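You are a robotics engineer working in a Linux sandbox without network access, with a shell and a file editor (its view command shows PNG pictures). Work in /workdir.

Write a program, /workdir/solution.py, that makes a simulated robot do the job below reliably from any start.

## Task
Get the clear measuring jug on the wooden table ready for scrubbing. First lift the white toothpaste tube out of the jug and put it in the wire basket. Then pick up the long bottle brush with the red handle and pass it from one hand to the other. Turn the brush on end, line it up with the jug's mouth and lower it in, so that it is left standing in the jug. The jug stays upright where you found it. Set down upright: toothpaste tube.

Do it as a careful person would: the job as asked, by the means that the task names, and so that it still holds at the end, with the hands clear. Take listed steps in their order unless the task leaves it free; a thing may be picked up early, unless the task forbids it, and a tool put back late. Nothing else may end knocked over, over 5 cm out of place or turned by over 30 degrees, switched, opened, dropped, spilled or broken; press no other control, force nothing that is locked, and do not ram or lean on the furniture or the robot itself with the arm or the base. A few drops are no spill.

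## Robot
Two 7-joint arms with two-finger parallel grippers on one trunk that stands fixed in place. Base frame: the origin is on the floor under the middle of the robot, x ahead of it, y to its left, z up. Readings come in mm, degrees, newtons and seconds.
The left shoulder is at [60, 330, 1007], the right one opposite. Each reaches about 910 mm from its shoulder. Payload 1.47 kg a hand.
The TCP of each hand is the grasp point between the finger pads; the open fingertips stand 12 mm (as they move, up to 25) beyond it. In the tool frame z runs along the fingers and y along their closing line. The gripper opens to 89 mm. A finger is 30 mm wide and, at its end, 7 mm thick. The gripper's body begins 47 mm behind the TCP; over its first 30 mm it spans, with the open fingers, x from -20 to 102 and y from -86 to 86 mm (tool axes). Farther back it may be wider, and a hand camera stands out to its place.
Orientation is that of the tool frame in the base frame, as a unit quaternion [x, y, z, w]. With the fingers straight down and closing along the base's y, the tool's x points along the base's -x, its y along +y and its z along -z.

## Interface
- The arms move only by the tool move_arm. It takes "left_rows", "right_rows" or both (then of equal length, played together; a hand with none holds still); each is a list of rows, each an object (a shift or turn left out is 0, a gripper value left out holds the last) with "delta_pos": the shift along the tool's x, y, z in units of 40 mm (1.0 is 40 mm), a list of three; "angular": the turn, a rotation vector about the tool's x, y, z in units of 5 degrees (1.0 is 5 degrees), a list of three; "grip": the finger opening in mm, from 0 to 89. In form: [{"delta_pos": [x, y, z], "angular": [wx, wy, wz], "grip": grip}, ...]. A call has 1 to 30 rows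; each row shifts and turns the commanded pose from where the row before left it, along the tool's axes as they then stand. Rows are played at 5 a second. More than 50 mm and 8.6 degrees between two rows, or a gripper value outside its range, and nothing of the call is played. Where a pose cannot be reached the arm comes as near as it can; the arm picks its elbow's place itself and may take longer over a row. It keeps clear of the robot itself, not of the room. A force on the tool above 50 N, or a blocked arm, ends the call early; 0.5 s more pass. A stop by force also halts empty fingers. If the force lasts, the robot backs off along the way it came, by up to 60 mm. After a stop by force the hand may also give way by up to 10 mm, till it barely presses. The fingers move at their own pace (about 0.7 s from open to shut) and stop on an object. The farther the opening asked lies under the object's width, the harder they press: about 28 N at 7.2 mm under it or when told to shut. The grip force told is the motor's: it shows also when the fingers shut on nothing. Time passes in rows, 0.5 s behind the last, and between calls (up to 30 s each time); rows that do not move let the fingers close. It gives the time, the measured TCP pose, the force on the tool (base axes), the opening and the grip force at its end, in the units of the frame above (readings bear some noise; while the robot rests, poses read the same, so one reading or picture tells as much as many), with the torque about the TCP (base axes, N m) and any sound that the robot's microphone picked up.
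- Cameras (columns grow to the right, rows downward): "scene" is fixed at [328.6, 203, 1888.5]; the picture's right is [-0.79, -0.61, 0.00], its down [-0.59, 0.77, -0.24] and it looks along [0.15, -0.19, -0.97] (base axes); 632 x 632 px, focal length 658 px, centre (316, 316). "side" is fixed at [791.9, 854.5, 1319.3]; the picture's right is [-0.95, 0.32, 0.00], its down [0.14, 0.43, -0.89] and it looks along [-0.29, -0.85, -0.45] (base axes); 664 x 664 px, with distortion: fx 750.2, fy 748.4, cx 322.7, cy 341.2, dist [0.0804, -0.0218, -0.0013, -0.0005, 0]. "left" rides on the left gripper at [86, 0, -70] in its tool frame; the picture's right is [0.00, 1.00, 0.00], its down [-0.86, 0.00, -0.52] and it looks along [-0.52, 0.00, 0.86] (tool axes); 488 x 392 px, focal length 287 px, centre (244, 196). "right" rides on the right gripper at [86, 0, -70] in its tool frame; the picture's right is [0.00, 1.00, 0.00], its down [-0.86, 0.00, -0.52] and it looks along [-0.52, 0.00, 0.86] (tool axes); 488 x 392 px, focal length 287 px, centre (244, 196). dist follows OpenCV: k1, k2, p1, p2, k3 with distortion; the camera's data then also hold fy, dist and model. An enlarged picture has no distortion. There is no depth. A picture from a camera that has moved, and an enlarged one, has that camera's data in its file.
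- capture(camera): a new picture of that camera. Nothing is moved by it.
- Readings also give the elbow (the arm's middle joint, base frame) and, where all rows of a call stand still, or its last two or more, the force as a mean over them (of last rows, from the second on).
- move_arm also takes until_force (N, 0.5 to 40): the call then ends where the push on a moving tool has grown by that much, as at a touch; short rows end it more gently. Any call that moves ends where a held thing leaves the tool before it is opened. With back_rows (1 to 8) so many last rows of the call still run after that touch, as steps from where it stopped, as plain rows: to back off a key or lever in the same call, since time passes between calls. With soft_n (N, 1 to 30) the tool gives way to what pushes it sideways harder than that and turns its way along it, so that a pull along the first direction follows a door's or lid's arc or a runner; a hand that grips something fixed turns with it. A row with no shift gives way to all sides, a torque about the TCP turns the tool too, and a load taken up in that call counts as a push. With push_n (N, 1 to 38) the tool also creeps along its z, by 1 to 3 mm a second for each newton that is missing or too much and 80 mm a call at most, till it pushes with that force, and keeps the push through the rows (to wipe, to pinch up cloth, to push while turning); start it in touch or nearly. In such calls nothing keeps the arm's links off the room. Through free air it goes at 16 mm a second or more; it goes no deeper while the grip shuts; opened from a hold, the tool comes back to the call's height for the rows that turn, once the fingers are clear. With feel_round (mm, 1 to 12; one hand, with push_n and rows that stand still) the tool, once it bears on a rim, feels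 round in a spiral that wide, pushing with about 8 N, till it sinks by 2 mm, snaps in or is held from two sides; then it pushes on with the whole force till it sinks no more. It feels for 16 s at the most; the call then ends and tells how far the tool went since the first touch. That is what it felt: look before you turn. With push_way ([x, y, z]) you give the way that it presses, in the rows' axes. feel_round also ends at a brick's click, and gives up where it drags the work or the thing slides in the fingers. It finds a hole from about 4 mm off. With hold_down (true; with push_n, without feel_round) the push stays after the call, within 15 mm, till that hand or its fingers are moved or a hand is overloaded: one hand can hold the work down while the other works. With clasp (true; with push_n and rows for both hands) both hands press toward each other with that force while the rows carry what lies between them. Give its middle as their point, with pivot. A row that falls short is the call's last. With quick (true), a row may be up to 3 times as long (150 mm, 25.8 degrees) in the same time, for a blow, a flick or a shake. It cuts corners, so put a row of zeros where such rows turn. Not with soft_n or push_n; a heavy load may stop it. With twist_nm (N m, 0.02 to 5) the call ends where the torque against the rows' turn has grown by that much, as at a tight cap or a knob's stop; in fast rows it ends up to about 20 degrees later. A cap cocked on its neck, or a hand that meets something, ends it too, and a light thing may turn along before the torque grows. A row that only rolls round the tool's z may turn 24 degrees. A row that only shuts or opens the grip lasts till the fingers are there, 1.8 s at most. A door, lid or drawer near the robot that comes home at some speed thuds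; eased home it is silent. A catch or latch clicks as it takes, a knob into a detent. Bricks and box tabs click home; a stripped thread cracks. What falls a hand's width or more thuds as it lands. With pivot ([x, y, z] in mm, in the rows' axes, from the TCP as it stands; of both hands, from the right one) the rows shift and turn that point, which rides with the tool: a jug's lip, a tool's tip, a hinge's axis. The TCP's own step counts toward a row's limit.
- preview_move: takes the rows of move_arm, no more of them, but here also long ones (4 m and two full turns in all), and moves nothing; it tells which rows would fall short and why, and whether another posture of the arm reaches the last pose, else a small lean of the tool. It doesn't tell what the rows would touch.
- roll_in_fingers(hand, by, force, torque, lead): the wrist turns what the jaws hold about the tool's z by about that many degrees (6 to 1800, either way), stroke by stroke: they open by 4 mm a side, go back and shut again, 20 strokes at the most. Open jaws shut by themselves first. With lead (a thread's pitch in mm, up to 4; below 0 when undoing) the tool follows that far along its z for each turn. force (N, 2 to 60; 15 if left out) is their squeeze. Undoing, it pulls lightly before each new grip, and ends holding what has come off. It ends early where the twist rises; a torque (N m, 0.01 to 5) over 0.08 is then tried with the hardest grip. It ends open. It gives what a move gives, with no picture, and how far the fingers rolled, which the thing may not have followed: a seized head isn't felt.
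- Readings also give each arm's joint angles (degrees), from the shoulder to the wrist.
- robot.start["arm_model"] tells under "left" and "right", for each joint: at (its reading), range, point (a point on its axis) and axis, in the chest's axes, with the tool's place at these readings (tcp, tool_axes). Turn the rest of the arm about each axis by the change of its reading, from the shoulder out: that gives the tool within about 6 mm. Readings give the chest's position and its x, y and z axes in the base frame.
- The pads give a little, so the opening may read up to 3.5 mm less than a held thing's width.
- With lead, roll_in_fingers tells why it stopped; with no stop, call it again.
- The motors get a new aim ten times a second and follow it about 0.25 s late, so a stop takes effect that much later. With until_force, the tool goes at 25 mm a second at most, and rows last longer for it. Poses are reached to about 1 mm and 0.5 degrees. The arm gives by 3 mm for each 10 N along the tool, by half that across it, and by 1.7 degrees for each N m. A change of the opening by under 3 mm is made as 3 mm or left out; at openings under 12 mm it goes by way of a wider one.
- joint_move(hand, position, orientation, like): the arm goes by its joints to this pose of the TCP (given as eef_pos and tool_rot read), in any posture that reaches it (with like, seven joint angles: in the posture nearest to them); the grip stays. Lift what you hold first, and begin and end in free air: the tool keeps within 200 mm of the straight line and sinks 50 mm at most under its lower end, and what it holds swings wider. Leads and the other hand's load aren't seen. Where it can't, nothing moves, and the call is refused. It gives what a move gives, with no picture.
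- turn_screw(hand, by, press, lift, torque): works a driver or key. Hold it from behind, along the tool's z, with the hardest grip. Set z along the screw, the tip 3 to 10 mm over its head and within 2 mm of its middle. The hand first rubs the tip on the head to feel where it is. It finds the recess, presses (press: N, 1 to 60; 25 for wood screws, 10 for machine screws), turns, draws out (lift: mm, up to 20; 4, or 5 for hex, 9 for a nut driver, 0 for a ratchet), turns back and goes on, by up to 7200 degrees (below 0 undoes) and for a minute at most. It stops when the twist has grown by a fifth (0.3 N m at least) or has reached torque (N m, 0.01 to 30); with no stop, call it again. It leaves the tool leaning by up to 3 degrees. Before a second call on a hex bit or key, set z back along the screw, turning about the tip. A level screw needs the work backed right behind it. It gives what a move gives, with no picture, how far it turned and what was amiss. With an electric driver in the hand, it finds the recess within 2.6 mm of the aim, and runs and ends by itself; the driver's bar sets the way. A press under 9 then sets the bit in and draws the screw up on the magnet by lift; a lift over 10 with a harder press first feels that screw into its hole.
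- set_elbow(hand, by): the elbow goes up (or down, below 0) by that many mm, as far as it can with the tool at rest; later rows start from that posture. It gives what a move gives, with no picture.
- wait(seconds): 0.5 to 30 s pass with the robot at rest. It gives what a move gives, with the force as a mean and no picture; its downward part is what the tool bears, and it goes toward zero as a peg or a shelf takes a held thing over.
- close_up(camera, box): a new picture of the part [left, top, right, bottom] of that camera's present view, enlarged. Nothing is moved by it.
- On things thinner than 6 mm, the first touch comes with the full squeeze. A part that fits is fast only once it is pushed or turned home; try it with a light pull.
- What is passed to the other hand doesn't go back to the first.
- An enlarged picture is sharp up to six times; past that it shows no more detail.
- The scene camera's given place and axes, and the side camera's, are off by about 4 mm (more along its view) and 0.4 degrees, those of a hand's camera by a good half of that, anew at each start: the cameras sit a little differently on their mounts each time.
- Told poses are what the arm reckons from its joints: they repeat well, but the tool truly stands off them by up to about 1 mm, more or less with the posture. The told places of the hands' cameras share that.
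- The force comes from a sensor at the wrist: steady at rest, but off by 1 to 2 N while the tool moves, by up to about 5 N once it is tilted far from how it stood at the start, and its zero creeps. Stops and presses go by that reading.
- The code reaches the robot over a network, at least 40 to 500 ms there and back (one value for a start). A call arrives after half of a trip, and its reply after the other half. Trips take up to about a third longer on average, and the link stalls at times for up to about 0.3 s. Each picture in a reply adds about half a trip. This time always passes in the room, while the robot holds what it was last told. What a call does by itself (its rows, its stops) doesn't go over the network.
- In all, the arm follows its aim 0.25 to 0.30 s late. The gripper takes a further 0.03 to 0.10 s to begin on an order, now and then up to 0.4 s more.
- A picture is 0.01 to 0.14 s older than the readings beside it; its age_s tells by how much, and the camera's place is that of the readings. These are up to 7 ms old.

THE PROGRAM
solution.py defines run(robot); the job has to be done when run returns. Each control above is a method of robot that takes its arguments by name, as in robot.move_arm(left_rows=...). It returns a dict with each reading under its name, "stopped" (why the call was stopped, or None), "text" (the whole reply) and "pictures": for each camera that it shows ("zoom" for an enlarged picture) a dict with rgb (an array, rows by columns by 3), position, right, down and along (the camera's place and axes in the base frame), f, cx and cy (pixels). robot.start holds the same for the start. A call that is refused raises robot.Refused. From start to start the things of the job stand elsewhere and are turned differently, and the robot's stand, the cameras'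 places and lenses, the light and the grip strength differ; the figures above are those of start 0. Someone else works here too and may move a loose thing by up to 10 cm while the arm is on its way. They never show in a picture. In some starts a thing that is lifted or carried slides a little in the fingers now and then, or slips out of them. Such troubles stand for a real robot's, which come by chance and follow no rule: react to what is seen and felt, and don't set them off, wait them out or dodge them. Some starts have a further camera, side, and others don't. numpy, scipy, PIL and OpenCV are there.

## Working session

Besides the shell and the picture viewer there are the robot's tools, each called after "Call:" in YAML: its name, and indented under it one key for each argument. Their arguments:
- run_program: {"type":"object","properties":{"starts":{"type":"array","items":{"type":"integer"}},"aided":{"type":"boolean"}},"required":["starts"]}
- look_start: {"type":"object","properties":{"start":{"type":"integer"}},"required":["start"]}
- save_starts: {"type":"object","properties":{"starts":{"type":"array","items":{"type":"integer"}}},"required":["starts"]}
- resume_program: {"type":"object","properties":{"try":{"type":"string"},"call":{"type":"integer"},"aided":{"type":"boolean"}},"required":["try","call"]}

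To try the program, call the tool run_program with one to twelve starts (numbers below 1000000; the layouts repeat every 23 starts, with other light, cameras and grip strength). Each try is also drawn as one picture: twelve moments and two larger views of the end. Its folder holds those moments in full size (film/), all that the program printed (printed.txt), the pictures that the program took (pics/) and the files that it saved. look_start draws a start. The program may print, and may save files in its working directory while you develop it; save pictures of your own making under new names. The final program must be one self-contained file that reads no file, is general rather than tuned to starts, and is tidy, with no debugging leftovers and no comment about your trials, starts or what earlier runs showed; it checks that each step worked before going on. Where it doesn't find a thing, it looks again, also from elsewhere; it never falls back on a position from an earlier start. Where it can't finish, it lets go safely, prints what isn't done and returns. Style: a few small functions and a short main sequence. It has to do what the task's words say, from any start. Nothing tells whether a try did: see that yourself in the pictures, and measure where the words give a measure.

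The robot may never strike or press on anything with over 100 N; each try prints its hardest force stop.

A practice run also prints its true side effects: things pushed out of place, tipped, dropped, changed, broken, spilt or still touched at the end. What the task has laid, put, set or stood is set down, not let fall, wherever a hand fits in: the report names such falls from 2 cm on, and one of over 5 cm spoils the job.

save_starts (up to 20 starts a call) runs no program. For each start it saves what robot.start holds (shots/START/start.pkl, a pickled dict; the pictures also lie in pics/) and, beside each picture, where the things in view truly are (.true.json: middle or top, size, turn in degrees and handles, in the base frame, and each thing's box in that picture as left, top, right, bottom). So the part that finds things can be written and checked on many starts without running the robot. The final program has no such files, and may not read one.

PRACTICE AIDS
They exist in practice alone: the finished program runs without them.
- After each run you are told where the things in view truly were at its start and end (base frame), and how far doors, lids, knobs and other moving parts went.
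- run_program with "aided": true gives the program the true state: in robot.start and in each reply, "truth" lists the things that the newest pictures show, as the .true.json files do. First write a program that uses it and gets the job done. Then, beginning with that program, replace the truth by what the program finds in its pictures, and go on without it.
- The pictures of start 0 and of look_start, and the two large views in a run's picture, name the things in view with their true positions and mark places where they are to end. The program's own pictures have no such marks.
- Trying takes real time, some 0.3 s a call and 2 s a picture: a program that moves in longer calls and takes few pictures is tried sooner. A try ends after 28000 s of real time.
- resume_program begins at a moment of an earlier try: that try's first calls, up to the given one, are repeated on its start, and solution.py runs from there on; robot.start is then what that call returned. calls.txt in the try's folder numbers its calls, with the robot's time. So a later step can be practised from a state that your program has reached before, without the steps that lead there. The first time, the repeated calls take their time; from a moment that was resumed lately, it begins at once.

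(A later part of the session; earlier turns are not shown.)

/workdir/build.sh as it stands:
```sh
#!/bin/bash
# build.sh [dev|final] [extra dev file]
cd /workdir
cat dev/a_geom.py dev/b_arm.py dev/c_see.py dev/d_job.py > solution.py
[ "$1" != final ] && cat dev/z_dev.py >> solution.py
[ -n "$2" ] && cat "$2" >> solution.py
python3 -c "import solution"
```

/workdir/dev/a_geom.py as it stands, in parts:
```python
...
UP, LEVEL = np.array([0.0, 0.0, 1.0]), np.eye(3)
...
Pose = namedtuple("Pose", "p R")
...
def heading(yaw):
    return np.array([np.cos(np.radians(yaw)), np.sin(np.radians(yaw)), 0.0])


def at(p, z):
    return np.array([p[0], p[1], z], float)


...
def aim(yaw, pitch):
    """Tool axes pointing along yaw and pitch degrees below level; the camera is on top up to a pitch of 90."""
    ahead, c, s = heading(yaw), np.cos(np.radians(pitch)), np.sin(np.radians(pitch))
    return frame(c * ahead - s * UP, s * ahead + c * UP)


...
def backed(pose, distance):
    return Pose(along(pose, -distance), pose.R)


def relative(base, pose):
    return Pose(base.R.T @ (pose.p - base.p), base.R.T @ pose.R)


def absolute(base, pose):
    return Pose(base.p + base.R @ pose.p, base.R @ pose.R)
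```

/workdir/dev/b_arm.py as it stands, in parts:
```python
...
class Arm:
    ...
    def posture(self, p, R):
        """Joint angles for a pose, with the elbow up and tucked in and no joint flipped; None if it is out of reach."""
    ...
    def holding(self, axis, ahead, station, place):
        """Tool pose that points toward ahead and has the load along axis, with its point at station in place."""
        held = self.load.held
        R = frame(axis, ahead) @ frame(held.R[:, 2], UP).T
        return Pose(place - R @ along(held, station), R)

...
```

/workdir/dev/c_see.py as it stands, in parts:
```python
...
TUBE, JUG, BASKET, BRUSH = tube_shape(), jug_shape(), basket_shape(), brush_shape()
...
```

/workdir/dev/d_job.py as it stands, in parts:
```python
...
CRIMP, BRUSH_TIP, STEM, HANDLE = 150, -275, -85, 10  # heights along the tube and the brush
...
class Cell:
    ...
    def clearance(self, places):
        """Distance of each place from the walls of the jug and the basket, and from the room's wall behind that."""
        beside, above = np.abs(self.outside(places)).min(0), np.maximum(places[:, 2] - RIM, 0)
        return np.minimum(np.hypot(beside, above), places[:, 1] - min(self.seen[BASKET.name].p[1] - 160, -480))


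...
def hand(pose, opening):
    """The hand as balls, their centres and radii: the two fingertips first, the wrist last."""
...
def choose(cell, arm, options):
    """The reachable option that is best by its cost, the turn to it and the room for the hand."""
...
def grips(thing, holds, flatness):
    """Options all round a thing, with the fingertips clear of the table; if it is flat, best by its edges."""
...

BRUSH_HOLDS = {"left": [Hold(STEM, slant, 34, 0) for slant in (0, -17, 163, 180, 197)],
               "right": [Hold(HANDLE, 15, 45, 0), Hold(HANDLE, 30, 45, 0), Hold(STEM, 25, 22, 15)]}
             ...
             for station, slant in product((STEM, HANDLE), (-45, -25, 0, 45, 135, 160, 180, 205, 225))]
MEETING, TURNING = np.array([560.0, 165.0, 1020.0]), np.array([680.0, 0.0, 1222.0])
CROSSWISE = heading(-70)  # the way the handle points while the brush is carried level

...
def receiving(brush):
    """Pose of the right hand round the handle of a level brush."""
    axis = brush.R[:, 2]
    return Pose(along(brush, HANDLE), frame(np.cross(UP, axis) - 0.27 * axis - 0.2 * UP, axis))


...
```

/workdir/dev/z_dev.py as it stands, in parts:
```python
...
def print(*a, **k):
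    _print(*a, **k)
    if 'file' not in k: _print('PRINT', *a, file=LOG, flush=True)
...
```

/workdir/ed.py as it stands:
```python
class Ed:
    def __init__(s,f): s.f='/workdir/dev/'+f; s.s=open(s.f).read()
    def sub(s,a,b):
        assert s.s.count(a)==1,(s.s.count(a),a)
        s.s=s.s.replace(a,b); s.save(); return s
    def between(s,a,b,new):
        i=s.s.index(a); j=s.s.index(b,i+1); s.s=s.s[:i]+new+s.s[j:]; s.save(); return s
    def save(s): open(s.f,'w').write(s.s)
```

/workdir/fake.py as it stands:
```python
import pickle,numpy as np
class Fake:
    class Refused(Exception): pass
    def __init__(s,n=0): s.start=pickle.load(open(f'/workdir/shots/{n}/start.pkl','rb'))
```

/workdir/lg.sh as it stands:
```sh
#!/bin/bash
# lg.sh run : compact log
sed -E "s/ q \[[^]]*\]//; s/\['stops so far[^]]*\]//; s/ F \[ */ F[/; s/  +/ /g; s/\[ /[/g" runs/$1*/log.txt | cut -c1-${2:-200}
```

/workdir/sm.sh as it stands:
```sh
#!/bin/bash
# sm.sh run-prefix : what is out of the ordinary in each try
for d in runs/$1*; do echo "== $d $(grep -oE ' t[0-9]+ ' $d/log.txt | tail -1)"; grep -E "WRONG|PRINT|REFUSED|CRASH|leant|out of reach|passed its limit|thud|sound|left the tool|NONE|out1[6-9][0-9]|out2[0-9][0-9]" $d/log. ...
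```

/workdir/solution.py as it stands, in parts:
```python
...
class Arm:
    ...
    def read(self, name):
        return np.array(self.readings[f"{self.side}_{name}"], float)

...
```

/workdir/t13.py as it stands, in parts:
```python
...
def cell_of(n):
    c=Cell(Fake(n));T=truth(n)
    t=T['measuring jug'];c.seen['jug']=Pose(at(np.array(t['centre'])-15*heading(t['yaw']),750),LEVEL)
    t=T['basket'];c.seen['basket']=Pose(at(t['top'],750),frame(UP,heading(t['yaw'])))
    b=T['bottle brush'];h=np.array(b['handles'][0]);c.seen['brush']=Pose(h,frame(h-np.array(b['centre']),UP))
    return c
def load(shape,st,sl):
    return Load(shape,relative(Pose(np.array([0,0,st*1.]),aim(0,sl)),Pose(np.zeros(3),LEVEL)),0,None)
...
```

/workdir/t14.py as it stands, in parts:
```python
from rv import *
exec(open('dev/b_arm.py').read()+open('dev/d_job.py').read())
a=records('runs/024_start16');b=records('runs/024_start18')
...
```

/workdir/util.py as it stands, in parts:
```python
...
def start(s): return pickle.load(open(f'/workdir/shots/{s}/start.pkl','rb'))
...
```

Call:
run_program:
  starts: [112,111,109,123,129,21,16,15]
  aided: true

```text
start 112: the program ran to its end; ended at 737 s after 513 calls; force stops 0; side effects: none; picture: runs/033_start112/film.png
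truly, at the start (base frame, mm): toothpaste tube middle [780.0, 26.0, 836.0], turned -90.0 degrees; basket top [582.0, -309.0, 755.0], turned 15.0 degrees; bottle brush middle [612.0, 358.0, 782.0], turned 82.0 degrees; measuring jug middle [780.0, 11.0, 822.0], turned -90.0 degrees
truly, at the end (base frame, mm): toothpaste tube middle [580.0, -312.0, 837.0], turned -87.0 degrees; basket top [582.0, -309.0, 755.0], turned 15.0 degrees; bottle brush middle [773.0, 24.0, 916.0], turned -5.0 degrees; measuring jug middle [780.0, 11.0, 822.0], turned -90.0 degrees; wire basket middle [582.0, -309.0, 825.0], turned 15.0 degrees; yellow bottle lid middle [1044.0, 221.0, 907.0], turned to -0.0 degrees (shut 0.0, open 150.0)
truly, parts that move: navy bottle lid turns from 0 (shut) to 150 (open) degrees: -0 at the start, -0 to -0 on the way, -0 at the end; navy bottle lid turns from 0 (shut) to 150 (open) degrees: -0 at the start, -0 to -0 on the way, -0 at the end; cream bottle lid turns from 0 (shut) to 150 (open) degrees: -0 at the start, -0 to -0 on the way, -0 at the end; yellow bottle lid turns from 0 (shut) to 150 (open) degrees: -0 at the start, -0 to -0 on the way, -0 at the end; navy bottle lid turns from 0 (shut) to 150 (open) degrees: -0 at the start, -0 to -0 on the way, -0 at the end
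move_tube: the toothpaste tube slipped out of the right hand
move_tube: the toothpaste tube slipped out of the right hand
move_tube: the toothpaste tube was not seen where it had been
move_tube: the toothpaste tube slipped out of the right hand
move_tube: the toothpaste tube was not seen where it had been
move_tube: the toothpaste tube slipped out of the right hand
move_tube: the toothpaste tube slipped out of the right hand
move_tube: the toothpaste tube was not seen where it had been
move_tube: the toothpaste tube was not seen where it had been
move_brush: the brush slipped out of the left hand
move_brush: the brush slipped out of the left hand
move_brush: the brush slipped out of the left hand
Done.

start 111: the program ran to its end; ended at 814 s after 658 calls; force stops 0; side effects: bottle brush on the floor; picture: runs/033_start111/film.png
truly, at the start (base frame, mm): toothpaste tube middle [730.0, 132.0, 836.0], turned -90.0 degrees; basket top [558.0, -243.0, 755.0], turned -135.0 degrees; bottle brush middle [507.0, 210.0, 782.0], turned 78.0 degrees; measuring jug middle [730.0, 117.0, 822.0], turned -90.0 degrees
truly, at the end (base frame, mm): toothpaste tube middle [563.0, -248.0, 837.0], turned -82.0 degrees; basket top [558.0, -243.0, 755.0], turned -135.0 degrees; bottle brush middle [594.0, -123.0, 17.0], turned -54.0 degrees; measuring jug middle [730.0, 117.0, 822.0], turned -90.0 degrees; wire basket middle [558.0, -243.0, 825.0], turned -135.0 degrees
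truly, parts that move: navy bottle lid turns from 0 (shut) to 150 (open) degrees: -0 at the start, -0 to -0 on the way, -0 at the end; navy bottle lid turns from 0 (shut) to 150 (open) degrees: -0 at the start, -0 to -0 on the way, -0 at the end; cream bottle lid turns from 0 (shut) to 150 (open) degrees: -0 at the start, -0 to -0 on the way, -0 at the end; yellow bottle lid turns from 0 (shut) to 150 (open) degrees: -0 at the start, -0 to -0 on the way, -0 at the end; navy bottle lid turns from 0 (shut) to 150 (open) degrees: -0 at the start, -0 to -0 on the way, -0 at the end
move_brush: the brush slipped out of the left hand
move_brush: the brush was not found
move_brush: the brush was not found
move_brush: the brush was not found
move_brush: the brush was not found
move_brush: the brush was not found
move_brush: the brush was not found
move_brush: the brush was not found
move_brush: the brush was not found
move_brush: the brush was not found
move_brush: the brush was not found
move_brush: the brush was not found
move_brush: the brush was not found
move_brush: the brush was not found
move_brush: the brush was not found
move_brush: the brush was not found
move_brush: the brush was not found
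move_brush: the brush was not found
move_brush: the brush was not found
move_brush: the brush was not found
Not done: the brush is not standing in the jug.

start 109: the program ran to its end; ended at 194 s after 120 calls; force stops 0; side effects: none; picture: runs/033_start109/film.png
truly, at the start (base frame, mm): toothpaste tube middle [780.0, -13.0, 836.0], turned -90.0 degrees; basket top [650.0, -402.0, 755.0], turned 8.0 degrees; bottle brush middle [677.0, 269.0, 782.0], turned 27.0 degrees; measuring jug middle [780.0, -28.0, 822.0], turned -90.0 degrees
truly, at the end (base frame, mm): toothpaste tube middle [649.0, -403.0, 837.0], turned -96.0 degrees; basket top [650.0, -402.0, 755.0], turned 8.0 degrees; bottle brush middle [772.0, -6.0, 915.0], turned -67.0 degrees; measuring jug middle [780.0, -27.0, 822.0], turned -91.0 degrees; wire basket middle [650.0, -402.0, 825.0], turned 8.0 degrees; yellow bottle lid middle [1044.0, 182.0, 907.0], turned to -0.0 degrees (shut 0.0, open 150.0)
truly, parts that move: navy bottle lid turns from 0 (shut) to 150 (open) degrees: -0 at the start, -0 to -0 on the way, -0 at the end; navy bottle lid turns from 0 (shut) to 150 (open) degrees: -0 at the start, -0 to -0 on the way, -0 at the end; cream bottle lid turns from 0 (shut) to 150 (open) degrees: -0 at the start, -0 to -0 on the way, -0 at the end; yellow bottle lid turns from 0 (shut) to 150 (open) degrees: -0 at the start, -0 to -0 on the way, -0 at the end; navy bottle lid turns from 0 (shut) to 150 (open) degrees: -0 at the start, -0 to -0 on the way, -0 at the end
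move_tube: the toothpaste tube slipped out of the right hand
Done.

start 123: the program ran to its end; ended at 195 s after 112 calls; force stops 0; side effects: none; picture: runs/033_start123/film.png
truly, at the start (base frame, mm): toothpaste tube middle [730.0, 2.0, 836.0], turned -90.0 degrees; basket top [506.0, -266.0, 755.0], turned 94.0 degrees; bottle brush middle [475.0, 255.0, 782.0], turned -100.0 degrees; measuring jug middle [730.0, -13.0, 822.0], turned -90.0 degrees; wire basket middle [506.0, -266.0, 825.0], turned 94.0 degrees
truly, at the end (base frame, mm): toothpaste tube middle [552.0, -264.0, 837.0], turned -81.0 degrees; basket top [506.0, -266.0, 755.0], turned 94.0 degrees; bottle brush middle [725.0, 10.0, 915.0], turned -63.0 degrees; measuring jug middle [730.0, -13.0, 822.0], turned -90.0 degrees; wire basket middle [506.0, -266.0, 825.0], turned 94.0 degrees; yellow bottle lid middle [994.0, 197.0, 907.0], turned to -0.0 degrees (shut 0.0, open 150.0)
truly, parts that move: yellow bottle lid turns from 0 (shut) to 150 (open) degrees: -0 at the start, -0 to -0 on the way, -0 at the end; navy bottle lid turns from 0 (shut) to 150 (open) degrees: -0 at the start, -0 to -0 on the way, -0 at the end; navy bottle lid turns from 0 (shut) to 150 (open) degrees: -0 at the start, -0 to -0 on the way, -0 at the end; cream bottle lid turns from 0 (shut) to 150 (open) degrees: -0 at the start, -0 to -0 on the way, -0 at the end; navy bottle lid turns from 0 (shut) to 150 (open) degrees: -0 at the start, -0 to -0 on the way, -0 at the end
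move_brush: the brush was not seen where it had been
Done.

start 129: the program ran to its end; ended at 185 s after 113 calls; force stops 0; side effects: none; picture: runs/033_start129/film.png
truly, at the start (base frame, mm): toothpaste tube middle [730.0, 93.0, 836.0], turned -90.0 degrees; basket top [653.0, -263.0, 755.0], turned 93.0 degrees; bottle brush middle [560.0, 198.0, 782.0], turned 85.0 degrees; measuring jug middle [730.0, 78.0, 822.0], turned -90.0 degrees
truly, at the end (base frame, mm): toothpaste tube middle [625.0, -266.0, 837.0], turned -83.0 degrees; basket top [653.0, -263.0, 755.0], turned 93.0 degrees; bottle brush middle [723.0, 105.0, 915.0], turned -58.0 degrees; measuring jug middle [730.0, 78.0, 822.0], turned -90.0 degrees; wire basket middle [653.0, -263.0, 825.0], turned 93.0 degrees; yellow bottle lid middle [994.0, 289.0, 907.0], turned to -0.0 degrees (shut 0.0, open 150.0)
truly, parts that move: navy bottle lid turns from 0 (shut) to 150 (open) degrees: -0 at the start, -0 to -0 on the way, -0 at the end; navy bottle lid turns from 0 (shut) to 150 (open) degrees: -0 at the start, -0 to -0 on the way, -0 at the end; cream bottle lid turns from 0 (shut) to 150 (open) degrees: -0 at the start, -0 to -0 on the way, -0 at the end; yellow bottle lid turns from 0 (shut) to 150 (open) degrees: -0 at the start, -0 to -0 on the way, -0 at the end; navy bottle lid turns from 0 (shut) to 150 (open) degrees: -0 at the start, -0 to -0 on the way, -0 at the end
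move_brush: the brush was not seen where it had been
Done.

start 21: the program ran to its end; ended at 203 s after 128 calls; force stops 0; side effects: none; picture: runs/033_start21/film.png
truly, at the start (base frame, mm): toothpaste tube middle [780.0, 97.0, 836.0], turned -90.0 degrees; basket top [582.0, -205.0, 755.0], turned 16.0 degrees; bottle brush middle [577.0, 353.0, 782.0], turned -135.0 degrees; measuring jug middle [780.0, 82.0, 822.0], turned -90.0 degrees; wire basket middle [582.0, -205.0, 825.0], turned 16.0 degrees
truly, at the end (base frame, mm): toothpaste tube middle [585.0, -206.0, 837.0], turned -75.0 degrees; bottle brush middle [782.0, 88.0, 915.0], turned 118.0 degrees; measuring jug middle [780.0, 82.0, 822.0], turned -90.0 degrees; wire basket middle [582.0, -205.0, 825.0], turned 16.0 degrees; yellow bottle lid middle [1044.0, 293.0, 907.0], turned to -0.0 degrees (shut 0.0, open 150.0)
truly, parts that move: navy bottle lid turns from 0 (shut) to 150 (open) degrees: -0 at the start, -0 to -0 on the way, -0 at the end; navy bottle lid turns from 0 (shut) to 150 (open) degrees: -0 at the start, -0 to -0 on the way, -0 at the end; cream bottle lid turns from 0 (shut) to 150 (open) degrees: -0 at the start, -0 to -0 on the way, -0 at the end; yellow bottle lid turns from 0 (shut) to 150 (open) degrees: -0 at the start, -0 to -0 on the way, -0 at the end; navy bottle lid turns from 0 (shut) to 150 (open) degrees: -0 at the start, -0 to -0 on the way, -0 at the end
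move_brush: the brush slipped out of the left hand
move_brush: the brush slipped out of the left hand
Done.

start 16: the program ran to its end; ended at 180 s after 115 calls; force stops 0; side effects: none; picture: runs/033_start16/film.png
truly, at the start (base frame, mm): toothpaste tube middle [730.0, 32.0, 836.0], turned -90.0 degrees; basket top [601.0, -350.0, 755.0], turned 179.0 degrees; bottle brush middle [622.0, 354.0, 782.0], turned 81.0 degrees; measuring jug middle [730.0, 17.0, 822.0], turned -90.0 degrees; wire basket middle [601.0, -350.0, 825.0], turned 179.0 degrees
truly, at the end (base frame, mm): toothpaste tube middle [598.0, -349.0, 837.0], turned -93.0 degrees; basket top [601.0, -350.0, 755.0], turned 179.0 degrees; bottle brush middle [731.0, 41.0, 915.0], turned -122.0 degrees; measuring jug middle [730.0, 17.0, 822.0], turned -90.0 degrees; wire basket middle [601.0, -350.0, 825.0], turned 179.0 degrees; yellow bottle lid middle [994.0, 227.0, 907.0], turned to -0.0 degrees (shut 0.0, open 150.0)
truly, parts that move: navy bottle lid turns from 0 (shut) to 150 (open) degrees: -0 at the start, -0 to -0 on the way, -0 at the end; navy bottle lid turns from 0 (shut) to 150 (open) degrees: -0 at the start, -0 to -0 on the way, -0 at the end; cream bottle lid turns from 0 (shut) to 150 (open) degrees: -0 at the start, -0 to -0 on the way, -0 at the end; yellow bottle lid turns from 0 (shut) to 150 (open) degrees: -0 at the start, -0 to -0 on the way, -0 at the end; navy bottle lid turns from 0 (shut) to 150 (open) degrees: -0 at the start, -0 to -0 on the way, -0 at the end
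move_brush: the brush slipped out of the left hand
Done.

start 15: the program ran to its end; ended at 146 s after 96 calls; force stops 0; side effects: none; picture: runs/033_start15/film.png
truly, at the start (base frame, mm): toothpaste tube middle [730.0, 58.0, 836.0], turned -90.0 degrees; basket top [551.0, -227.0, 755.0], turned -1.0 degrees; bottle brush middle [683.0, 281.0, 782.0], turned -10.0 degrees; measuring jug middle [730.0, 43.0, 822.0], turned -90.0 degrees; wire basket middle [551.0, -227.0, 825.0], turned -1.0 degrees
truly, at the end (base frame, mm): toothpaste tube middle [566.0, -214.0, 837.0], turned -78.0 degrees; basket top [551.0, -227.0, 755.0], turned -1.0 degrees; bottle brush middle [722.0, 66.0, 915.0], turned -61.0 degrees; measuring jug middle [730.0, 43.0, 822.0], turned -90.0 degrees; wire basket middle [551.0, -227.0, 825.0], turned -1.0 degrees; yellow bottle lid middle [994.0, 254.0, 907.0], turned to -0.0 degrees (shut 0.0, open 150.0)
truly, parts that move: navy bottle lid turns from 0 (shut) to 150 (open) degrees: -0 at the start, -0 to -0 on the way, -0 at the end; navy bottle lid turns from 0 (shut) to 150 (open) degrees: -0 at the start, -0 to -0 on the way, -0 at the end; cream bottle lid turns from 0 (shut) to 150 (open) degrees: -0 at the start, -0 to -0 on the way, -0 at the end; yellow bottle lid turns from 0 (shut) to 150 (open) degrees: -0 at the start, -0 to -0 on the way, -0 at the end; navy bottle lid turns from 0 (shut) to 150 (open) degrees: -0 at the start, -0 to -0 on the way, -0 at the end
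Done.
```

```bash
cd /workdir; for f in runs/0{23,27,29,30,31,32,33}_*/log.txt; do grep -B2 "brush slipped out" $f | grep -E "^(join|move) L" | sed -E "s/ F \[[^]]*\]//; s/ out0.*//; s/  +/ /g" | paste - - | grep "join L" | sed "s|^|${f:5:12} |" | cut -c1-190; done; ./sm.sh 033 150 | grep -E "==|leant|WRONG|out1[7-9]|out2" | cut -c1-130
```

```text
027_start15/ join L t144 [ 575 182 1025] y-170 p72 op 0.0 22.8 q [ 13 28 0 68 7 100 114]	
027_start22/ join L t111 [639 209 998] y80 p83 op 0.0 22.9 q [16 24 -2 81 -6 76 32]	
030_start112 join L t119 [679 228 994] y107 p84 op 0.0 22.3 q [14 36 -4 62 -3 85 62]	
032_start111 join L t89 [ 564 166 1032] y-160 p70 op 0.0 19.9 q [ 13 26 -1 71 11 100 123]	
033_start111 join L t93 [ 554 170 1023] y-166 p75 op 0.0 19.9 q [ 15 20 0 81 7 92 118]	
033_start112 join L t660 [624 292 994] y128 p86 op 0.0 22.5 q [ 7 20 -2 86 -2 77 88]	
== runs/033_start109  t191 
join R t12 [520 -250 1250] y5 p62 op 88.7 0.1 q [8 -18 3 99 -2 71 6] out202 
== runs/033_start111  t814 
join R t12 [520 -250 1250] y5 p62 op 88.8 0.0 q [8 -18 2 99 -2 71 6] out173 
== runs/033_start112  t734 
SPOT#20 tube right t137 0.63/0.63 ok p [623 -281 769] tilt 90 (true 97) err [13 12 3] 0deg WRONG
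move R t301 [572 16 884] y49 p52 op 0.0 21.4 q [45 20 -8 118 62 11 84] out24 stopped in row 5 (right hand): the held thing left th
move R t341 [580 4 870] y47 p53 op 0.0 21.5 q [42 22 -6 118 66 9 82] out23 stopped in row 5 (right hand): the held thing left the 
SPOT#77 tube left t560 0.67/0.68 ok p [581 -310 932] tilt 0 (true 0) err [-1 1 -14] 1deg WRONG
== runs/033_start123  t191 
== runs/033_start129  t181 
== runs/033_start15  t143 
== runs/033_start16  t177 
== runs/033_start21  t200 
```

```bash
cd /workdir && cat > t25.py <<'EOF'
from t13 import *
for M,yaw in (((560,165,1020),-70),((610,260,985),-75),((625,250,985),-75),((640,240,985),-75),((640,260,980),-80)):
    M=np.array(M,float);C=heading(yaw);out=[]
    for n in (0,3,13,19):
        c=cell_of(n);o=''
        for sl in (0,-17,163,180,197):
            c.left.load=load(BRUSH,STEM,sl)
            P=c.left.holding(C,0.36*np.cross(C,UP)-UP,STEM,M);q=c.left.posture(*P)
            o+=' X' if q is None else ' %.0f'%q[3]
        g=receiving(absolute(P,c.left.load.held))
        qs=[c.right.posture(*backed(g,b)) for b in (110,0)]
        room=min(np.min(c.clearance(h[0])-h[1]) for h in (hand(backed(g,b),55) for b in (0,50,110)))
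        out.append(o+' R'+' '.join('X' if q is None else '%.0f'%q[3] for q in qs)+' room%.0f'%room)
    print(M,yaw,' |'.join(out),qs[1])
print([ (round(Fake(n).start['chest position'][0]),round(Fake(n).start['chest position'][2])) for n in range(0,23,3)])
EOF
OMP_NUM_THREADS=1 python3 t25.py
```

```text
[ 560.  165. 1020.] -70  74 90 54 74 90 R147 124 room40 | 74 90 53 74 90 R147 124 room47 | 74 90 54 74 90 R147 124 room49 | 74 90 53 74 90 R147 124 room99 [ 34.  26.   6. 124.   7. -49.  87.]
[610. 260. 985.] -75  64 77 50 64 77 R123 96 room54 | 64 77 49 64 77 R123 96 room54 | 64 77 50 64 77 R124 96 room52 | 64 77 49 64 77 R123 96 room54 [ 44.  45.   6.  96.  28. -44.  71.]
[625. 250. 985.] -75  56 71 35 56 71 R123 95 room48 | 56 71 35 56 71 R123 95 room45 | 56 71 35 56 71 R123 96 room42 | 56 71 35 56 71 R123 95 room48 [ 42.  45.   7.  95.  26. -43.  72.]
[640. 240. 985.] -75  45 65 X 45 65 R123 94 room46 | 45 65 X 45 65 R123 94 room36 | 45 65 X 45 65 R123 95 room28 | 45 65 X 45 65 R123 95 room46 [ 39.  46.   7.  95.  23. -43.  73.]
[640. 260. 980.] -80  46 61 X 46 61 R116 87 room42 | 46 61 X 46 61 R116 87 room42 | 46 62 X 46 61 R116 87 room41 | 46 61 X 46 61 R116 87 room42 [ 46.  50.   7.  87.  38. -44.  63.]
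[(0, 1007), (0, 1007), (0, 1007), (0, 1007), (0, 1007), (0, 1007), (0, 1007), (0, 1007)]
```

```bash
cd /workdir && python3 - <<'EOF'
from ed import Ed
d=Ed('d_job.py')
d.sub("np.array([560.0, 165.0, 1020.0])","np.array([605.0, 260.0, 990.0])")
d.sub("CROSSWISE = heading(-70)","CROSSWISE = heading(-75)")
EOF
cat > t26.py <<'EOF'
from t13 import *
c=cell_of(0)
for sl in (0,-17,163,180,197):
    c.left.load=load(BRUSH,STEM,sl)
    P=c.left.holding(CROSSWISE,0.36*np.cross(CROSSWISE,UP)-UP,STEM,MEETING)
    print(sl,[(b,None if (q:=c.left.posture(*backed(P,b))) is None else round(q[3])) for b in (10,45,60,80)])
use=[]
for n in range(23):
    c=cell_of(n);b=c.seen['brush'];b=Pose(at(b.p,762),aim(np.degrees(np.arctan2(b.R[1,2],b.R[0,2])),4.5))
    o=choose(c,c.left,grips(b,BRUSH_HOLDS['left'],lambda s:0));h=relative(o.pose,b)
    use.append(round(np.degrees(np.arctan2(-h.R[2,2],h.R[0,2]))))
print(use)
EOF
OMP_NUM_THREADS=1 python3 t26.py
```

```text
0 [(10, 62), (45, 46), (60, 35), (80, None)]
-17 [(10, 75), (45, 66), (60, 61), (80, 54)]
163 [(10, 46), (45, None), (60, None), (80, None)]
180 [(10, 62), (45, 46), (60, 35), (80, None)]
197 [(10, 75), (45, 66), (60, 61), (80, 54)]
[180, 180, 0, 0, 180, 180, 180, 180, 180, 0, 180, 0, 0, 180, 0, 0, 0, 0, 0, 0, 0, 180, 0]
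```

```bash
cd /workdir && python3 - <<'EOF'
from ed import Ed
d=Ed('d_job.py')
d.sub("np.array([605.0, 260.0, 990.0])","np.array([595.0, 265.0, 988.0])")
d.sub("(0, -17, 163, 180, 197)","(0, -17, 180, 197)")
EOF
OMP_NUM_THREADS=1 python3 t26.py | head -1; ./build.sh dev
```

```text
0 [(10, 67), (45, 54), (60, 45), (80, None)]
```

Call:
run_program:
  starts: [111,140,141,142,143,151]
  aided: true

```text
start 111: the program ran to its end; ended at 309 s after 214 calls; force stops 0; side effects: none; picture: runs/034_start111/film.png
truly, at the start (base frame, mm): toothpaste tube middle [730.0, 132.0, 836.0], turned -90.0 degrees; basket top [558.0, -243.0, 755.0], turned -135.0 degrees; bottle brush middle [507.0, 210.0, 782.0], turned 78.0 degrees; measuring jug middle [730.0, 117.0, 822.0], turned -90.0 degrees
truly, at the end (base frame, mm): toothpaste tube middle [558.0, -240.0, 837.0], turned 101.0 degrees; basket top [557.0, -243.0, 755.0], turned -135.0 degrees; bottle brush middle [722.0, 134.0, 915.0], turned -57.0 degrees; measuring jug middle [730.0, 117.0, 822.0], turned -90.0 degrees; wire basket middle [557.0, -243.0, 825.0], turned -135.0 degrees; yellow bottle lid middle [994.0, 327.0, 907.0], turned to -0.0 degrees (shut 0.0, open 150.0)
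truly, parts that move: navy bottle lid turns from 0 (shut) to 150 (open) degrees: -0 at the start, -0 to -0 on the way, -0 at the end; navy bottle lid turns from 0 (shut) to 150 (open) degrees: -0 at the start, -0 to -0 on the way, -0 at the end; cream bottle lid turns from 0 (shut) to 150 (open) degrees: -0 at the start, -0 to -0 on the way, -0 at the end; yellow bottle lid turns from 0 (shut) to 150 (open) degrees: -0 at the start, -0 to -0 on the way, -0 at the end; navy bottle lid turns from 0 (shut) to 150 (open) degrees: -0 at the start, -0 to -0 on the way, -0 at the end
move_tube: the toothpaste tube slipped out of the right hand
move_tube: the toothpaste tube was not seen where it had been
Done.

start 140: the program ran to its end; ended at 192 s after 115 calls; force stops 0; side effects: none; picture: runs/034_start140/film.png
truly, at the start (base frame, mm): toothpaste tube middle [730.0, 119.0, 836.0], turned -90.0 degrees; basket top [536.0, -222.0, 755.0], turned -171.0 degrees; bottle brush middle [514.0, 156.0, 782.0], turned 82.0 degrees; measuring jug middle [730.0, 104.0, 822.0], turned -90.0 degrees; wire basket middle [536.0, -222.0, 825.0], turned -171.0 degrees
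truly, at the end (base frame, mm): toothpaste tube middle [570.0, -221.0, 837.0], turned -79.0 degrees; basket top [536.0, -222.0, 755.0], turned -171.0 degrees; bottle brush middle [723.0, 121.0, 915.0], turned -56.0 degrees; measuring jug middle [730.0, 104.0, 822.0], turned -90.0 degrees; wire basket middle [536.0, -222.0, 825.0], turned -171.0 degrees; yellow bottle lid middle [994.0, 314.0, 907.0], turned to -0.0 degrees (shut 0.0, open 150.0)
truly, parts that move: cream bottle lid turns from 0 (shut) to 150 (open) degrees: -0 at the start, -0 to -0 on the way, -0 at the end; yellow bottle lid turns from 0 (shut) to 150 (open) degrees: -0 at the start, -0 to -0 on the way, -0 at the end; navy bottle lid turns from 0 (shut) to 150 (open) degrees: -0 at the start, -0 to -0 on the way, -0 at the end; navy bottle lid turns from 0 (shut) to 150 (open) degrees: -0 at the start, -0 to -0 on the way, -0 at the end; navy bottle lid turns from 0 (shut) to 150 (open) degrees: -0 at the start, -0 to -0 on the way, -0 at the end
move_brush: the brush was not seen where it had been
Done.

start 141: the program ran to its end; ended at 311 s after 193 calls; force stops 0; side effects: none; picture: runs/034_start141/film.png
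truly, at the start (base frame, mm): toothpaste tube middle [730.0, 133.0, 836.0], turned -90.0 degrees; basket top [573.0, -214.0, 755.0], turned -84.0 degrees; bottle brush middle [658.0, 334.0, 782.0], turned -27.0 degrees; measuring jug middle [730.0, 118.0, 822.0], turned -90.0 degrees; wire basket middle [573.0, -214.0, 825.0], turned -84.0 degrees
truly, at the end (base frame, mm): toothpaste tube middle [616.0, -206.0, 837.0], turned -80.0 degrees; basket top [573.0, -214.0, 755.0], turned -84.0 degrees; bottle brush middle [725.0, 145.0, 915.0], turned -57.0 degrees; measuring jug middle [730.0, 118.0, 822.0], turned -90.0 degrees; wire basket middle [573.0, -214.0, 825.0], turned -84.0 degrees; yellow bottle lid middle [994.0, 328.0, 907.0], turned to -0.0 degrees (shut 0.0, open 150.0)
truly, parts that move: cream bottle lid turns from 0 (shut) to 150 (open) degrees: -0 at the start, -0 to -0 on the way, -0 at the end; yellow bottle lid turns from 0 (shut) to 150 (open) degrees: -0 at the start, -0 to -0 on the way, -0 at the end; navy bottle lid turns from 0 (shut) to 150 (open) degrees: -0 at the start, -0 to -0 on the way, -0 at the end; navy bottle lid turns from 0 (shut) to 150 (open) degrees: -0 at the start, -0 to -0 on the way, -0 at the end; navy bottle lid turns from 0 (shut) to 150 (open) degrees: -0 at the start, -0 to -0 on the way, -0 at the end
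move_tube: the toothpaste tube slipped out of the right hand
move_tube: the toothpaste tube slipped out of the right hand
move_tube: the toothpaste tube slipped out of the right hand
Done.

start 142: the program ran to its end; ended at 139 s after 91 calls; force stops 0; side effects: none; picture: runs/034_start142/film.png
truly, at the start (base frame, mm): toothpaste tube middle [780.0, 93.0, 836.0], turned -90.0 degrees; basket top [593.0, -296.0, 755.0], turned -160.0 degrees; bottle brush middle [557.0, 207.0, 782.0], turned 100.0 degrees; measuring jug middle [780.0, 78.0, 822.0], turned -90.0 degrees; wire basket middle [593.0, -296.0, 825.0], turned -160.0 degrees
truly, at the end (base frame, mm): toothpaste tube middle [589.0, -294.0, 837.0], turned -86.0 degrees; basket top [593.0, -296.0, 755.0], turned -160.0 degrees; bottle brush middle [775.0, 97.0, 915.0], turned -62.0 degrees; measuring jug middle [780.0, 78.0, 822.0], turned -90.0 degrees; wire basket middle [593.0, -296.0, 825.0], turned -160.0 degrees; yellow bottle lid middle [1044.0, 289.0, 907.0], turned to -0.0 degrees (shut 0.0, open 150.0)
truly, parts that move: navy bottle lid turns from 0 (shut) to 150 (open) degrees: -0 at the start, -0 to -0 on the way, -0 at the end; navy bottle lid turns from 0 (shut) to 150 (open) degrees: -0 at the start, -0 to -0 on the way, -0 at the end; cream bottle lid turns from 0 (shut) to 150 (open) degrees: -0 at the start, -0 to -0 on the way, -0 at the end; yellow bottle lid turns from 0 (shut) to 150 (open) degrees: -0 at the start, -0 to -0 on the way, -0 at the end; navy bottle lid turns from 0 (shut) to 150 (open) degrees: -0 at the start, -0 to -0 on the way, -0 at the end
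Done.

start 143: the program ran to its end; ended at 177 s after 109 calls; force stops 0; side effects: none; picture: runs/034_start143/film.png
truly, at the start (base frame, mm): toothpaste tube middle [780.0, 96.0, 836.0], turned -90.0 degrees; basket top [595.0, -286.0, 755.0], turned 64.0 degrees; bottle brush middle [608.0, 226.0, 782.0], turned 174.0 degrees; measuring jug middle [780.0, 81.0, 822.0], turned -90.0 degrees
truly, at the end (base frame, mm): toothpaste tube middle [634.0, -306.0, 837.0], turned -88.0 degrees; basket top [595.0, -286.0, 755.0], turned 64.0 degrees; bottle brush middle [772.0, 100.0, 915.0], turned -61.0 degrees; measuring jug middle [780.0, 81.0, 822.0], turned -90.0 degrees; wire basket middle [595.0, -286.0, 825.0], turned 64.0 degrees; yellow bottle lid middle [1044.0, 291.0, 907.0], turned to -0.0 degrees (shut 0.0, open 150.0)
truly, parts that move: navy bottle lid turns from 0 (shut) to 150 (open) degrees: -0 at the start, -0 to -0 on the way, -0 at the end; navy bottle lid turns from 0 (shut) to 150 (open) degrees: -0 at the start, -0 to -0 on the way, -0 at the end; cream bottle lid turns from 0 (shut) to 150 (open) degrees: -0 at the start, -0 to -0 on the way, -0 at the end; yellow bottle lid turns from 0 (shut) to 150 (open) degrees: -0 at the start, -0 to -0 on the way, -0 at the end; navy bottle lid turns from 0 (shut) to 150 (open) degrees: -0 at the start, -0 to -0 on the way, -0 at the end
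move_brush: the brush was not seen where it had been
Done.

start 151: the program ran to its end; ended at 140 s after 98 calls; force stops 0; side effects: none; picture: runs/034_start151/film.png
truly, at the start (base frame, mm): toothpaste tube middle [730.0, 185.0, 836.0], turned -90.0 degrees; basket top [535.0, -164.0, 755.0], turned -126.0 degrees; bottle brush middle [592.0, 326.0, 782.0], turned -177.0 degrees; measuring jug middle [730.0, 170.0, 822.0], turned -90.0 degrees; wire basket middle [535.0, -164.0, 825.0], turned -126.0 degrees
truly, at the end (base frame, mm): toothpaste tube middle [543.0, -176.0, 837.0], turned -72.0 degrees; basket top [535.0, -164.0, 755.0], turned -126.0 degrees; bottle brush middle [717.0, 194.0, 915.0], turned -53.0 degrees; measuring jug middle [730.0, 170.0, 822.0], turned -90.0 degrees; wire basket middle [535.0, -164.0, 825.0], turned -126.0 degrees; yellow bottle lid middle [994.0, 381.0, 907.0], turned to -0.0 degrees (shut 0.0, open 150.0)
truly, parts that move: navy bottle lid turns from 0 (shut) to 150 (open) degrees: -0 at the start, -0 to -0 on the way, -0 at the end; navy bottle lid turns from 0 (shut) to 150 (open) degrees: -0 at the start, -0 to -0 on the way, -0 at the end; yellow bottle lid turns from 0 (shut) to 150 (open) degrees: -0 at the start, -0 to -0 on the way, -0 at the end; cream bottle lid turns from 0 (shut) to 150 (open) degrees: -0 at the start, -0 to -0 on the way, -0 at the end; navy bottle lid turns from 0 (shut) to 150 (open) degrees: -0 at the start, -0 to -0 on the way, -0 at the end
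Done.
```

```bash
cd /workdir; for r in 034_start140 034_start143 033_start123 033_start129; do ./lg.sh $r 120 | grep -B7 "brush was not seen" | grep SPOT; ./lg.sh $r 120 | grep -A14 "brush was not seen" | grep "SPOT.*brush" | head -1; echo; done; ./lg.sh 034_start151 110 | grep -E -A12 "^join L t[0-9]+ \[(59|60)[0-9] 2[56][0-9] (99|100)" | head -13; ./sm.sh 034 | grep -E "leant|WRONG|REFUSED" | cut -c1-120
```

```text
SPOT#12 brush left t93 0.74/0.74 ok p [497 45 762] tilt 94 (true 100) err [1 0 -1] 5deg
SPOT#13 brush left t96 0.68/0.68 ok p [486 -43 762] tilt 94 (true 100) err [1 3 -1] 5deg
SPOT#15 brush left t110 0.73/0.73/0.83 ok p [489 -45 762] tilt 94 (true 100) err [4 1 -1] 5deg

SPOT#12 brush left t90 0.73/0.73 ok p [717 208 762] tilt 94 (true 100) err [-2 -3 -1] 5deg
SPOT#13 brush left t93 0.26/0.23 NONE p [817 186 762] tilt 94 (true 100) err [3 -2 -1] 5deg
SPOT#15 brush left t106 0.71/0.71/0.81 ok p [811 186 762] tilt 94 (true 100) err [-3 -2 -1] 5deg

SPOT#12 brush left t99 0.72/0.72 ok p [500 359 762] tilt 94 (true 100) err [3 -6 -1] 5deg
SPOT#13 brush left t102 0.40/0.39 NONE p [530 402 762] tilt 94 (true 100) err [4 -4 -1] 5deg
SPOT#15 brush left t116 0.74/0.74/0.78 ok p [526 398 762] tilt 94 (true 100) err [0 -8 -1] 5deg

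SPOT#12 brush left t92 0.78/0.78 ok p [543 85 762] tilt 94 (true 100) err [-3 -2 -1] 5deg
SPOT#13 brush left t95 0.78/0.79 ok p [539 29 762] tilt 94 (true 100) err [-1 4 -1] 5deg
SPOT#15 brush left t109 0.86/0.95 ok p [537 31 762] tilt 94 (true 100) err [-3 6 -1] 5deg

join L t92 [598 266 998] y-165 p70 F[0. -0.1 -0.6] op 3.1 24.7 out0 
join R t95 [526 119 1010] y30 p11 F[-0.2 0.9 0.3] op 55.0 0.0 out127 
SPOT#14 brush right t95 0.78/0.78 ok p [619 171 985] tilt 93 (true 95) err [-1 -5 -4] 2deg
move R t96 [579 137 993] y29 p10 F[-0.5 0.5 0.4] op 55.0 0.1 out-44 
move R t98 [620 161 984] y29 p10 F[-0.4 0.7 0.1] op 55.0 0.1 out-60 
move R t99 [620 161 984] y29 p11 F[-0.9 0.5 0.9] op 17.2 28.0 out-69 
move L t100 [598 266 998] y-165 p70 F[0. -0.2 0.3] op 47.6 0.0 out0 
move L t102 [620 273 1062] y-165 p70 F[0.1 0. -0.2] op 47.6 0.1 out0 
join L t105 [430 470 1199] y-20 p50 F[0.7 -0.4 0. ] op 47.6 0.1 out0 
join R t106 [679 0 1222] y28 p0 F[-0.6 1.2 0.1] op 17.2 27.8 out71 
join R t109 [680 0 1222] y28 p0 F[-0.5 1. -0.5] op 17.2 27.8 out69 
move R t111 [728 185 1215] y38 p14 F[-0.8 0.4 -0.5] op 17.2 28.0 out43 
move L t113 [430 470 1200] y-20 p50 F[0.1 -0.3 0.2] op 88.9 0.1 out0 
REFUSED joint_move right [549.1 63.2 1000. ] it found no way there; nothing moved
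REFUSED joint_move right [566.4 -246.7 1094.9] it found no way there; nothing moved
REFUSED joint_move right [614.7 -207.3 1097.4] it found no way there; nothing moved
REFUSED joint_move right [632.2 -130.4 1097.4] it found no way there; nothing moved
```

```bash
cd /workdir && ./build.sh final && awk 'length>120' solution.py; wc -l solution.py; python3 - <<'EOF'
import ast,re,collections
src=open('solution.py').read();t=ast.parse(src)
names=[n.name for n in ast.walk(t) if isinstance(n,(ast.FunctionDef,ast.ClassDef))]
for n in t.body:
    if isinstance(n,ast.Assign): names+=[x.id for g in n.targets for x in ast.walk(g) if isinstance(x,ast.Name)]
    if isinstance(n,(ast.Import,ast.ImportFrom)): names+=[a.asname or a.name for a in n.names]
print('used once:',[n for n in set(names) if len(re.findall(r'\b%s\b'%n,src))<2])
print(re.findall(r'.*(?:open\(|truth|pickle|log\(|start \d|TODO).*',src))
EOF
sed -n '/^class Cell/,/^    def look/p;/^def close_in/,/^def lift(/p;/^def find_tube/,/^def lift_tube/p;/^BRUSH_HOLDS/,/^def receiving/p;/^def attempt/,$p' solution.py; cp solution.py old/solution_035.py
```

```text
880 solution.py
used once: ['run']
['    r, g, b = cv2.split(np.log(blur(picture["rgb"].astype(np.float32), 0.5) + 10))', '    detail = np.abs(g - np.log(cv2.medianBlur(picture["rgb"], size)[..., 1] + np.float32(10)))']
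class Cell:
    """The robot, and where things were last seen."""

    def __init__(self, robot):
        readings = dict(robot.start)
        self.robot, self.seen, self.passed = robot, {}, False
        self.glimpsed = self.doubted = None  # the newest pose found, however faint; one that a check did not bear out
        self.left = Arm(robot, "left", readings)
        self.right = Arm(robot, "right", readings, self.left)

    def spot(self, shape, cameras, *searches):
        """The pose of a thing, or None where it is not clearly seen."""
        self.glimpsed, score = spot(self.robot, shape, cameras, searches)
        if score >= shape.needed:
            self.seen[shape.name] = self.glimpsed
            return self.glimpsed

    def look(self, shape, arm, *searches):
def close_in(cell, arm, shape, holds, flatness):
    """Bring the open fingers round a thing, checking on the way that it is still there; gives its pose and the
    grip's cost. Glare can hide a thing from one side, so a check is overruled by a new search that finds it there."""
    thing = cell.seen[shape.name]
    confirmed = cell.doubted is not None and gap(cell.doubted.p, thing.p) < 15
    cost, _, grip, opening = choose(cell, arm, grips(thing, holds, flatness))
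    own, cell.doubted = relative(thing, grip), None
    for move, back, twist in ((arm.swing, stand_off(grip), 60), (arm.go, 50, 0)):
        move(*backed(grip, back))
        arm.grip(opening)
        seen, score = spot(cell.robot, shape, [arm.side], [shifted(thing, twist)])
        if score > 0.4 and gap(absolute(seen, own).p, grip.p) < 15 and turn(seen.R, thing.R) < 12:
            thing, grip = seen, absolute(seen, own)
        elif not confirmed:
            arm.go(*backed(grip, stand_off(grip)))
            cell.doubted = thing
            raise Trouble(f"the {shape.name} was not seen where it had been")
    arm.go(*grip, step=5, until_force=5)
    return thing, cost


def lift(arm, shape, thing, width, height):
def find_tube(cell):
    """Study the place where the tube was last, then other parts of the table, and what is half seen from there."""
    last = cell.seen.get(TUBE.name, cell.seen[JUG.name])
    parts = RANDOM.uniform(-50, 50, (5, 2)) + [(560, -30), (700, 100), (680, -150), (580, -330), (600, 260)]
    for place in (last.p, cell.seen[BASKET.name].p, *parts):
        with suppress(Trouble):
            tube = cell.study(TUBE, place) or cell.study(TUBE, along(cell.glimpsed, TUBE.middle))
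            if tube:
                return tube
    raise Trouble("the toothpaste tube was not found")


def lift_tube(cell, holds):
BRUSH_HOLDS = {"left": [Hold(STEM, slant, 34, 0) for slant in (0, -17, 180, 197)],
               "right": [Hold(HANDLE, 15, 45, 0), Hold(HANDLE, 30, 45, 0), Hold(STEM, 25, 22, 15)]}
MAKESHIFT = [Hold(station, slant, 45 if station == HANDLE else 30, 200)
             for station, slant in product((STEM, HANDLE), (-45, -25, 0, 45, 135, 160, 180, 205, 225))]
MEETING, TURNING = np.array([595.0, 265.0, 988.0]), np.array([680.0, 0.0, 1222.0])
CROSSWISE = heading(-75)  # the way the handle points while the brush is carried level


def lift_brush(cell, arm):
    """Lift the brush; one that lies so that only a makeshift grip fits is to be laid in an open place first."""
    brush, cost = close_in(cell, arm, BRUSH, BRUSH_HOLDS[arm.side] + MAKESHIFT, lambda station: 0)
    lift(arm, BRUSH, brush, 0, arm.pose().p[2] + 210)
    if cost >= MAKESHIFT[0].cost:
        arm.load = arm.load._replace(origin=None)
        raise Trouble("the brush has to be laid down and taken anew")


def receiving(brush):
def attempt(cell, step, tries=20):
    for _ in range(tries):
        try:
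            step(cell)
            return True
        except (Trouble, cell.robot.Refused) as trouble:
            print(f"{step.__name__}: {trouble}")
            for arm in sorted((cell.right, cell.left), key=Arm.holds):
                let_go(cell, arm)
    return False


def run(robot):
    cell = Cell(robot)
    if not attempt(cell, move_tube):
        print("Not done: the tube is not standing in the basket, and the brush is not in the jug.")
    elif not attempt(cell, move_brush):
        print("Not done: the brush is not standing in the jug.")
    else:
        print("Done.")
```

```bash
cd /workdir && wc -l solution.py && diff solution.py old/solution_035.py && echo same && python -c "import ast;ast.parse(open('solution.py').read())"
```

```text
880 solution.py
same
```

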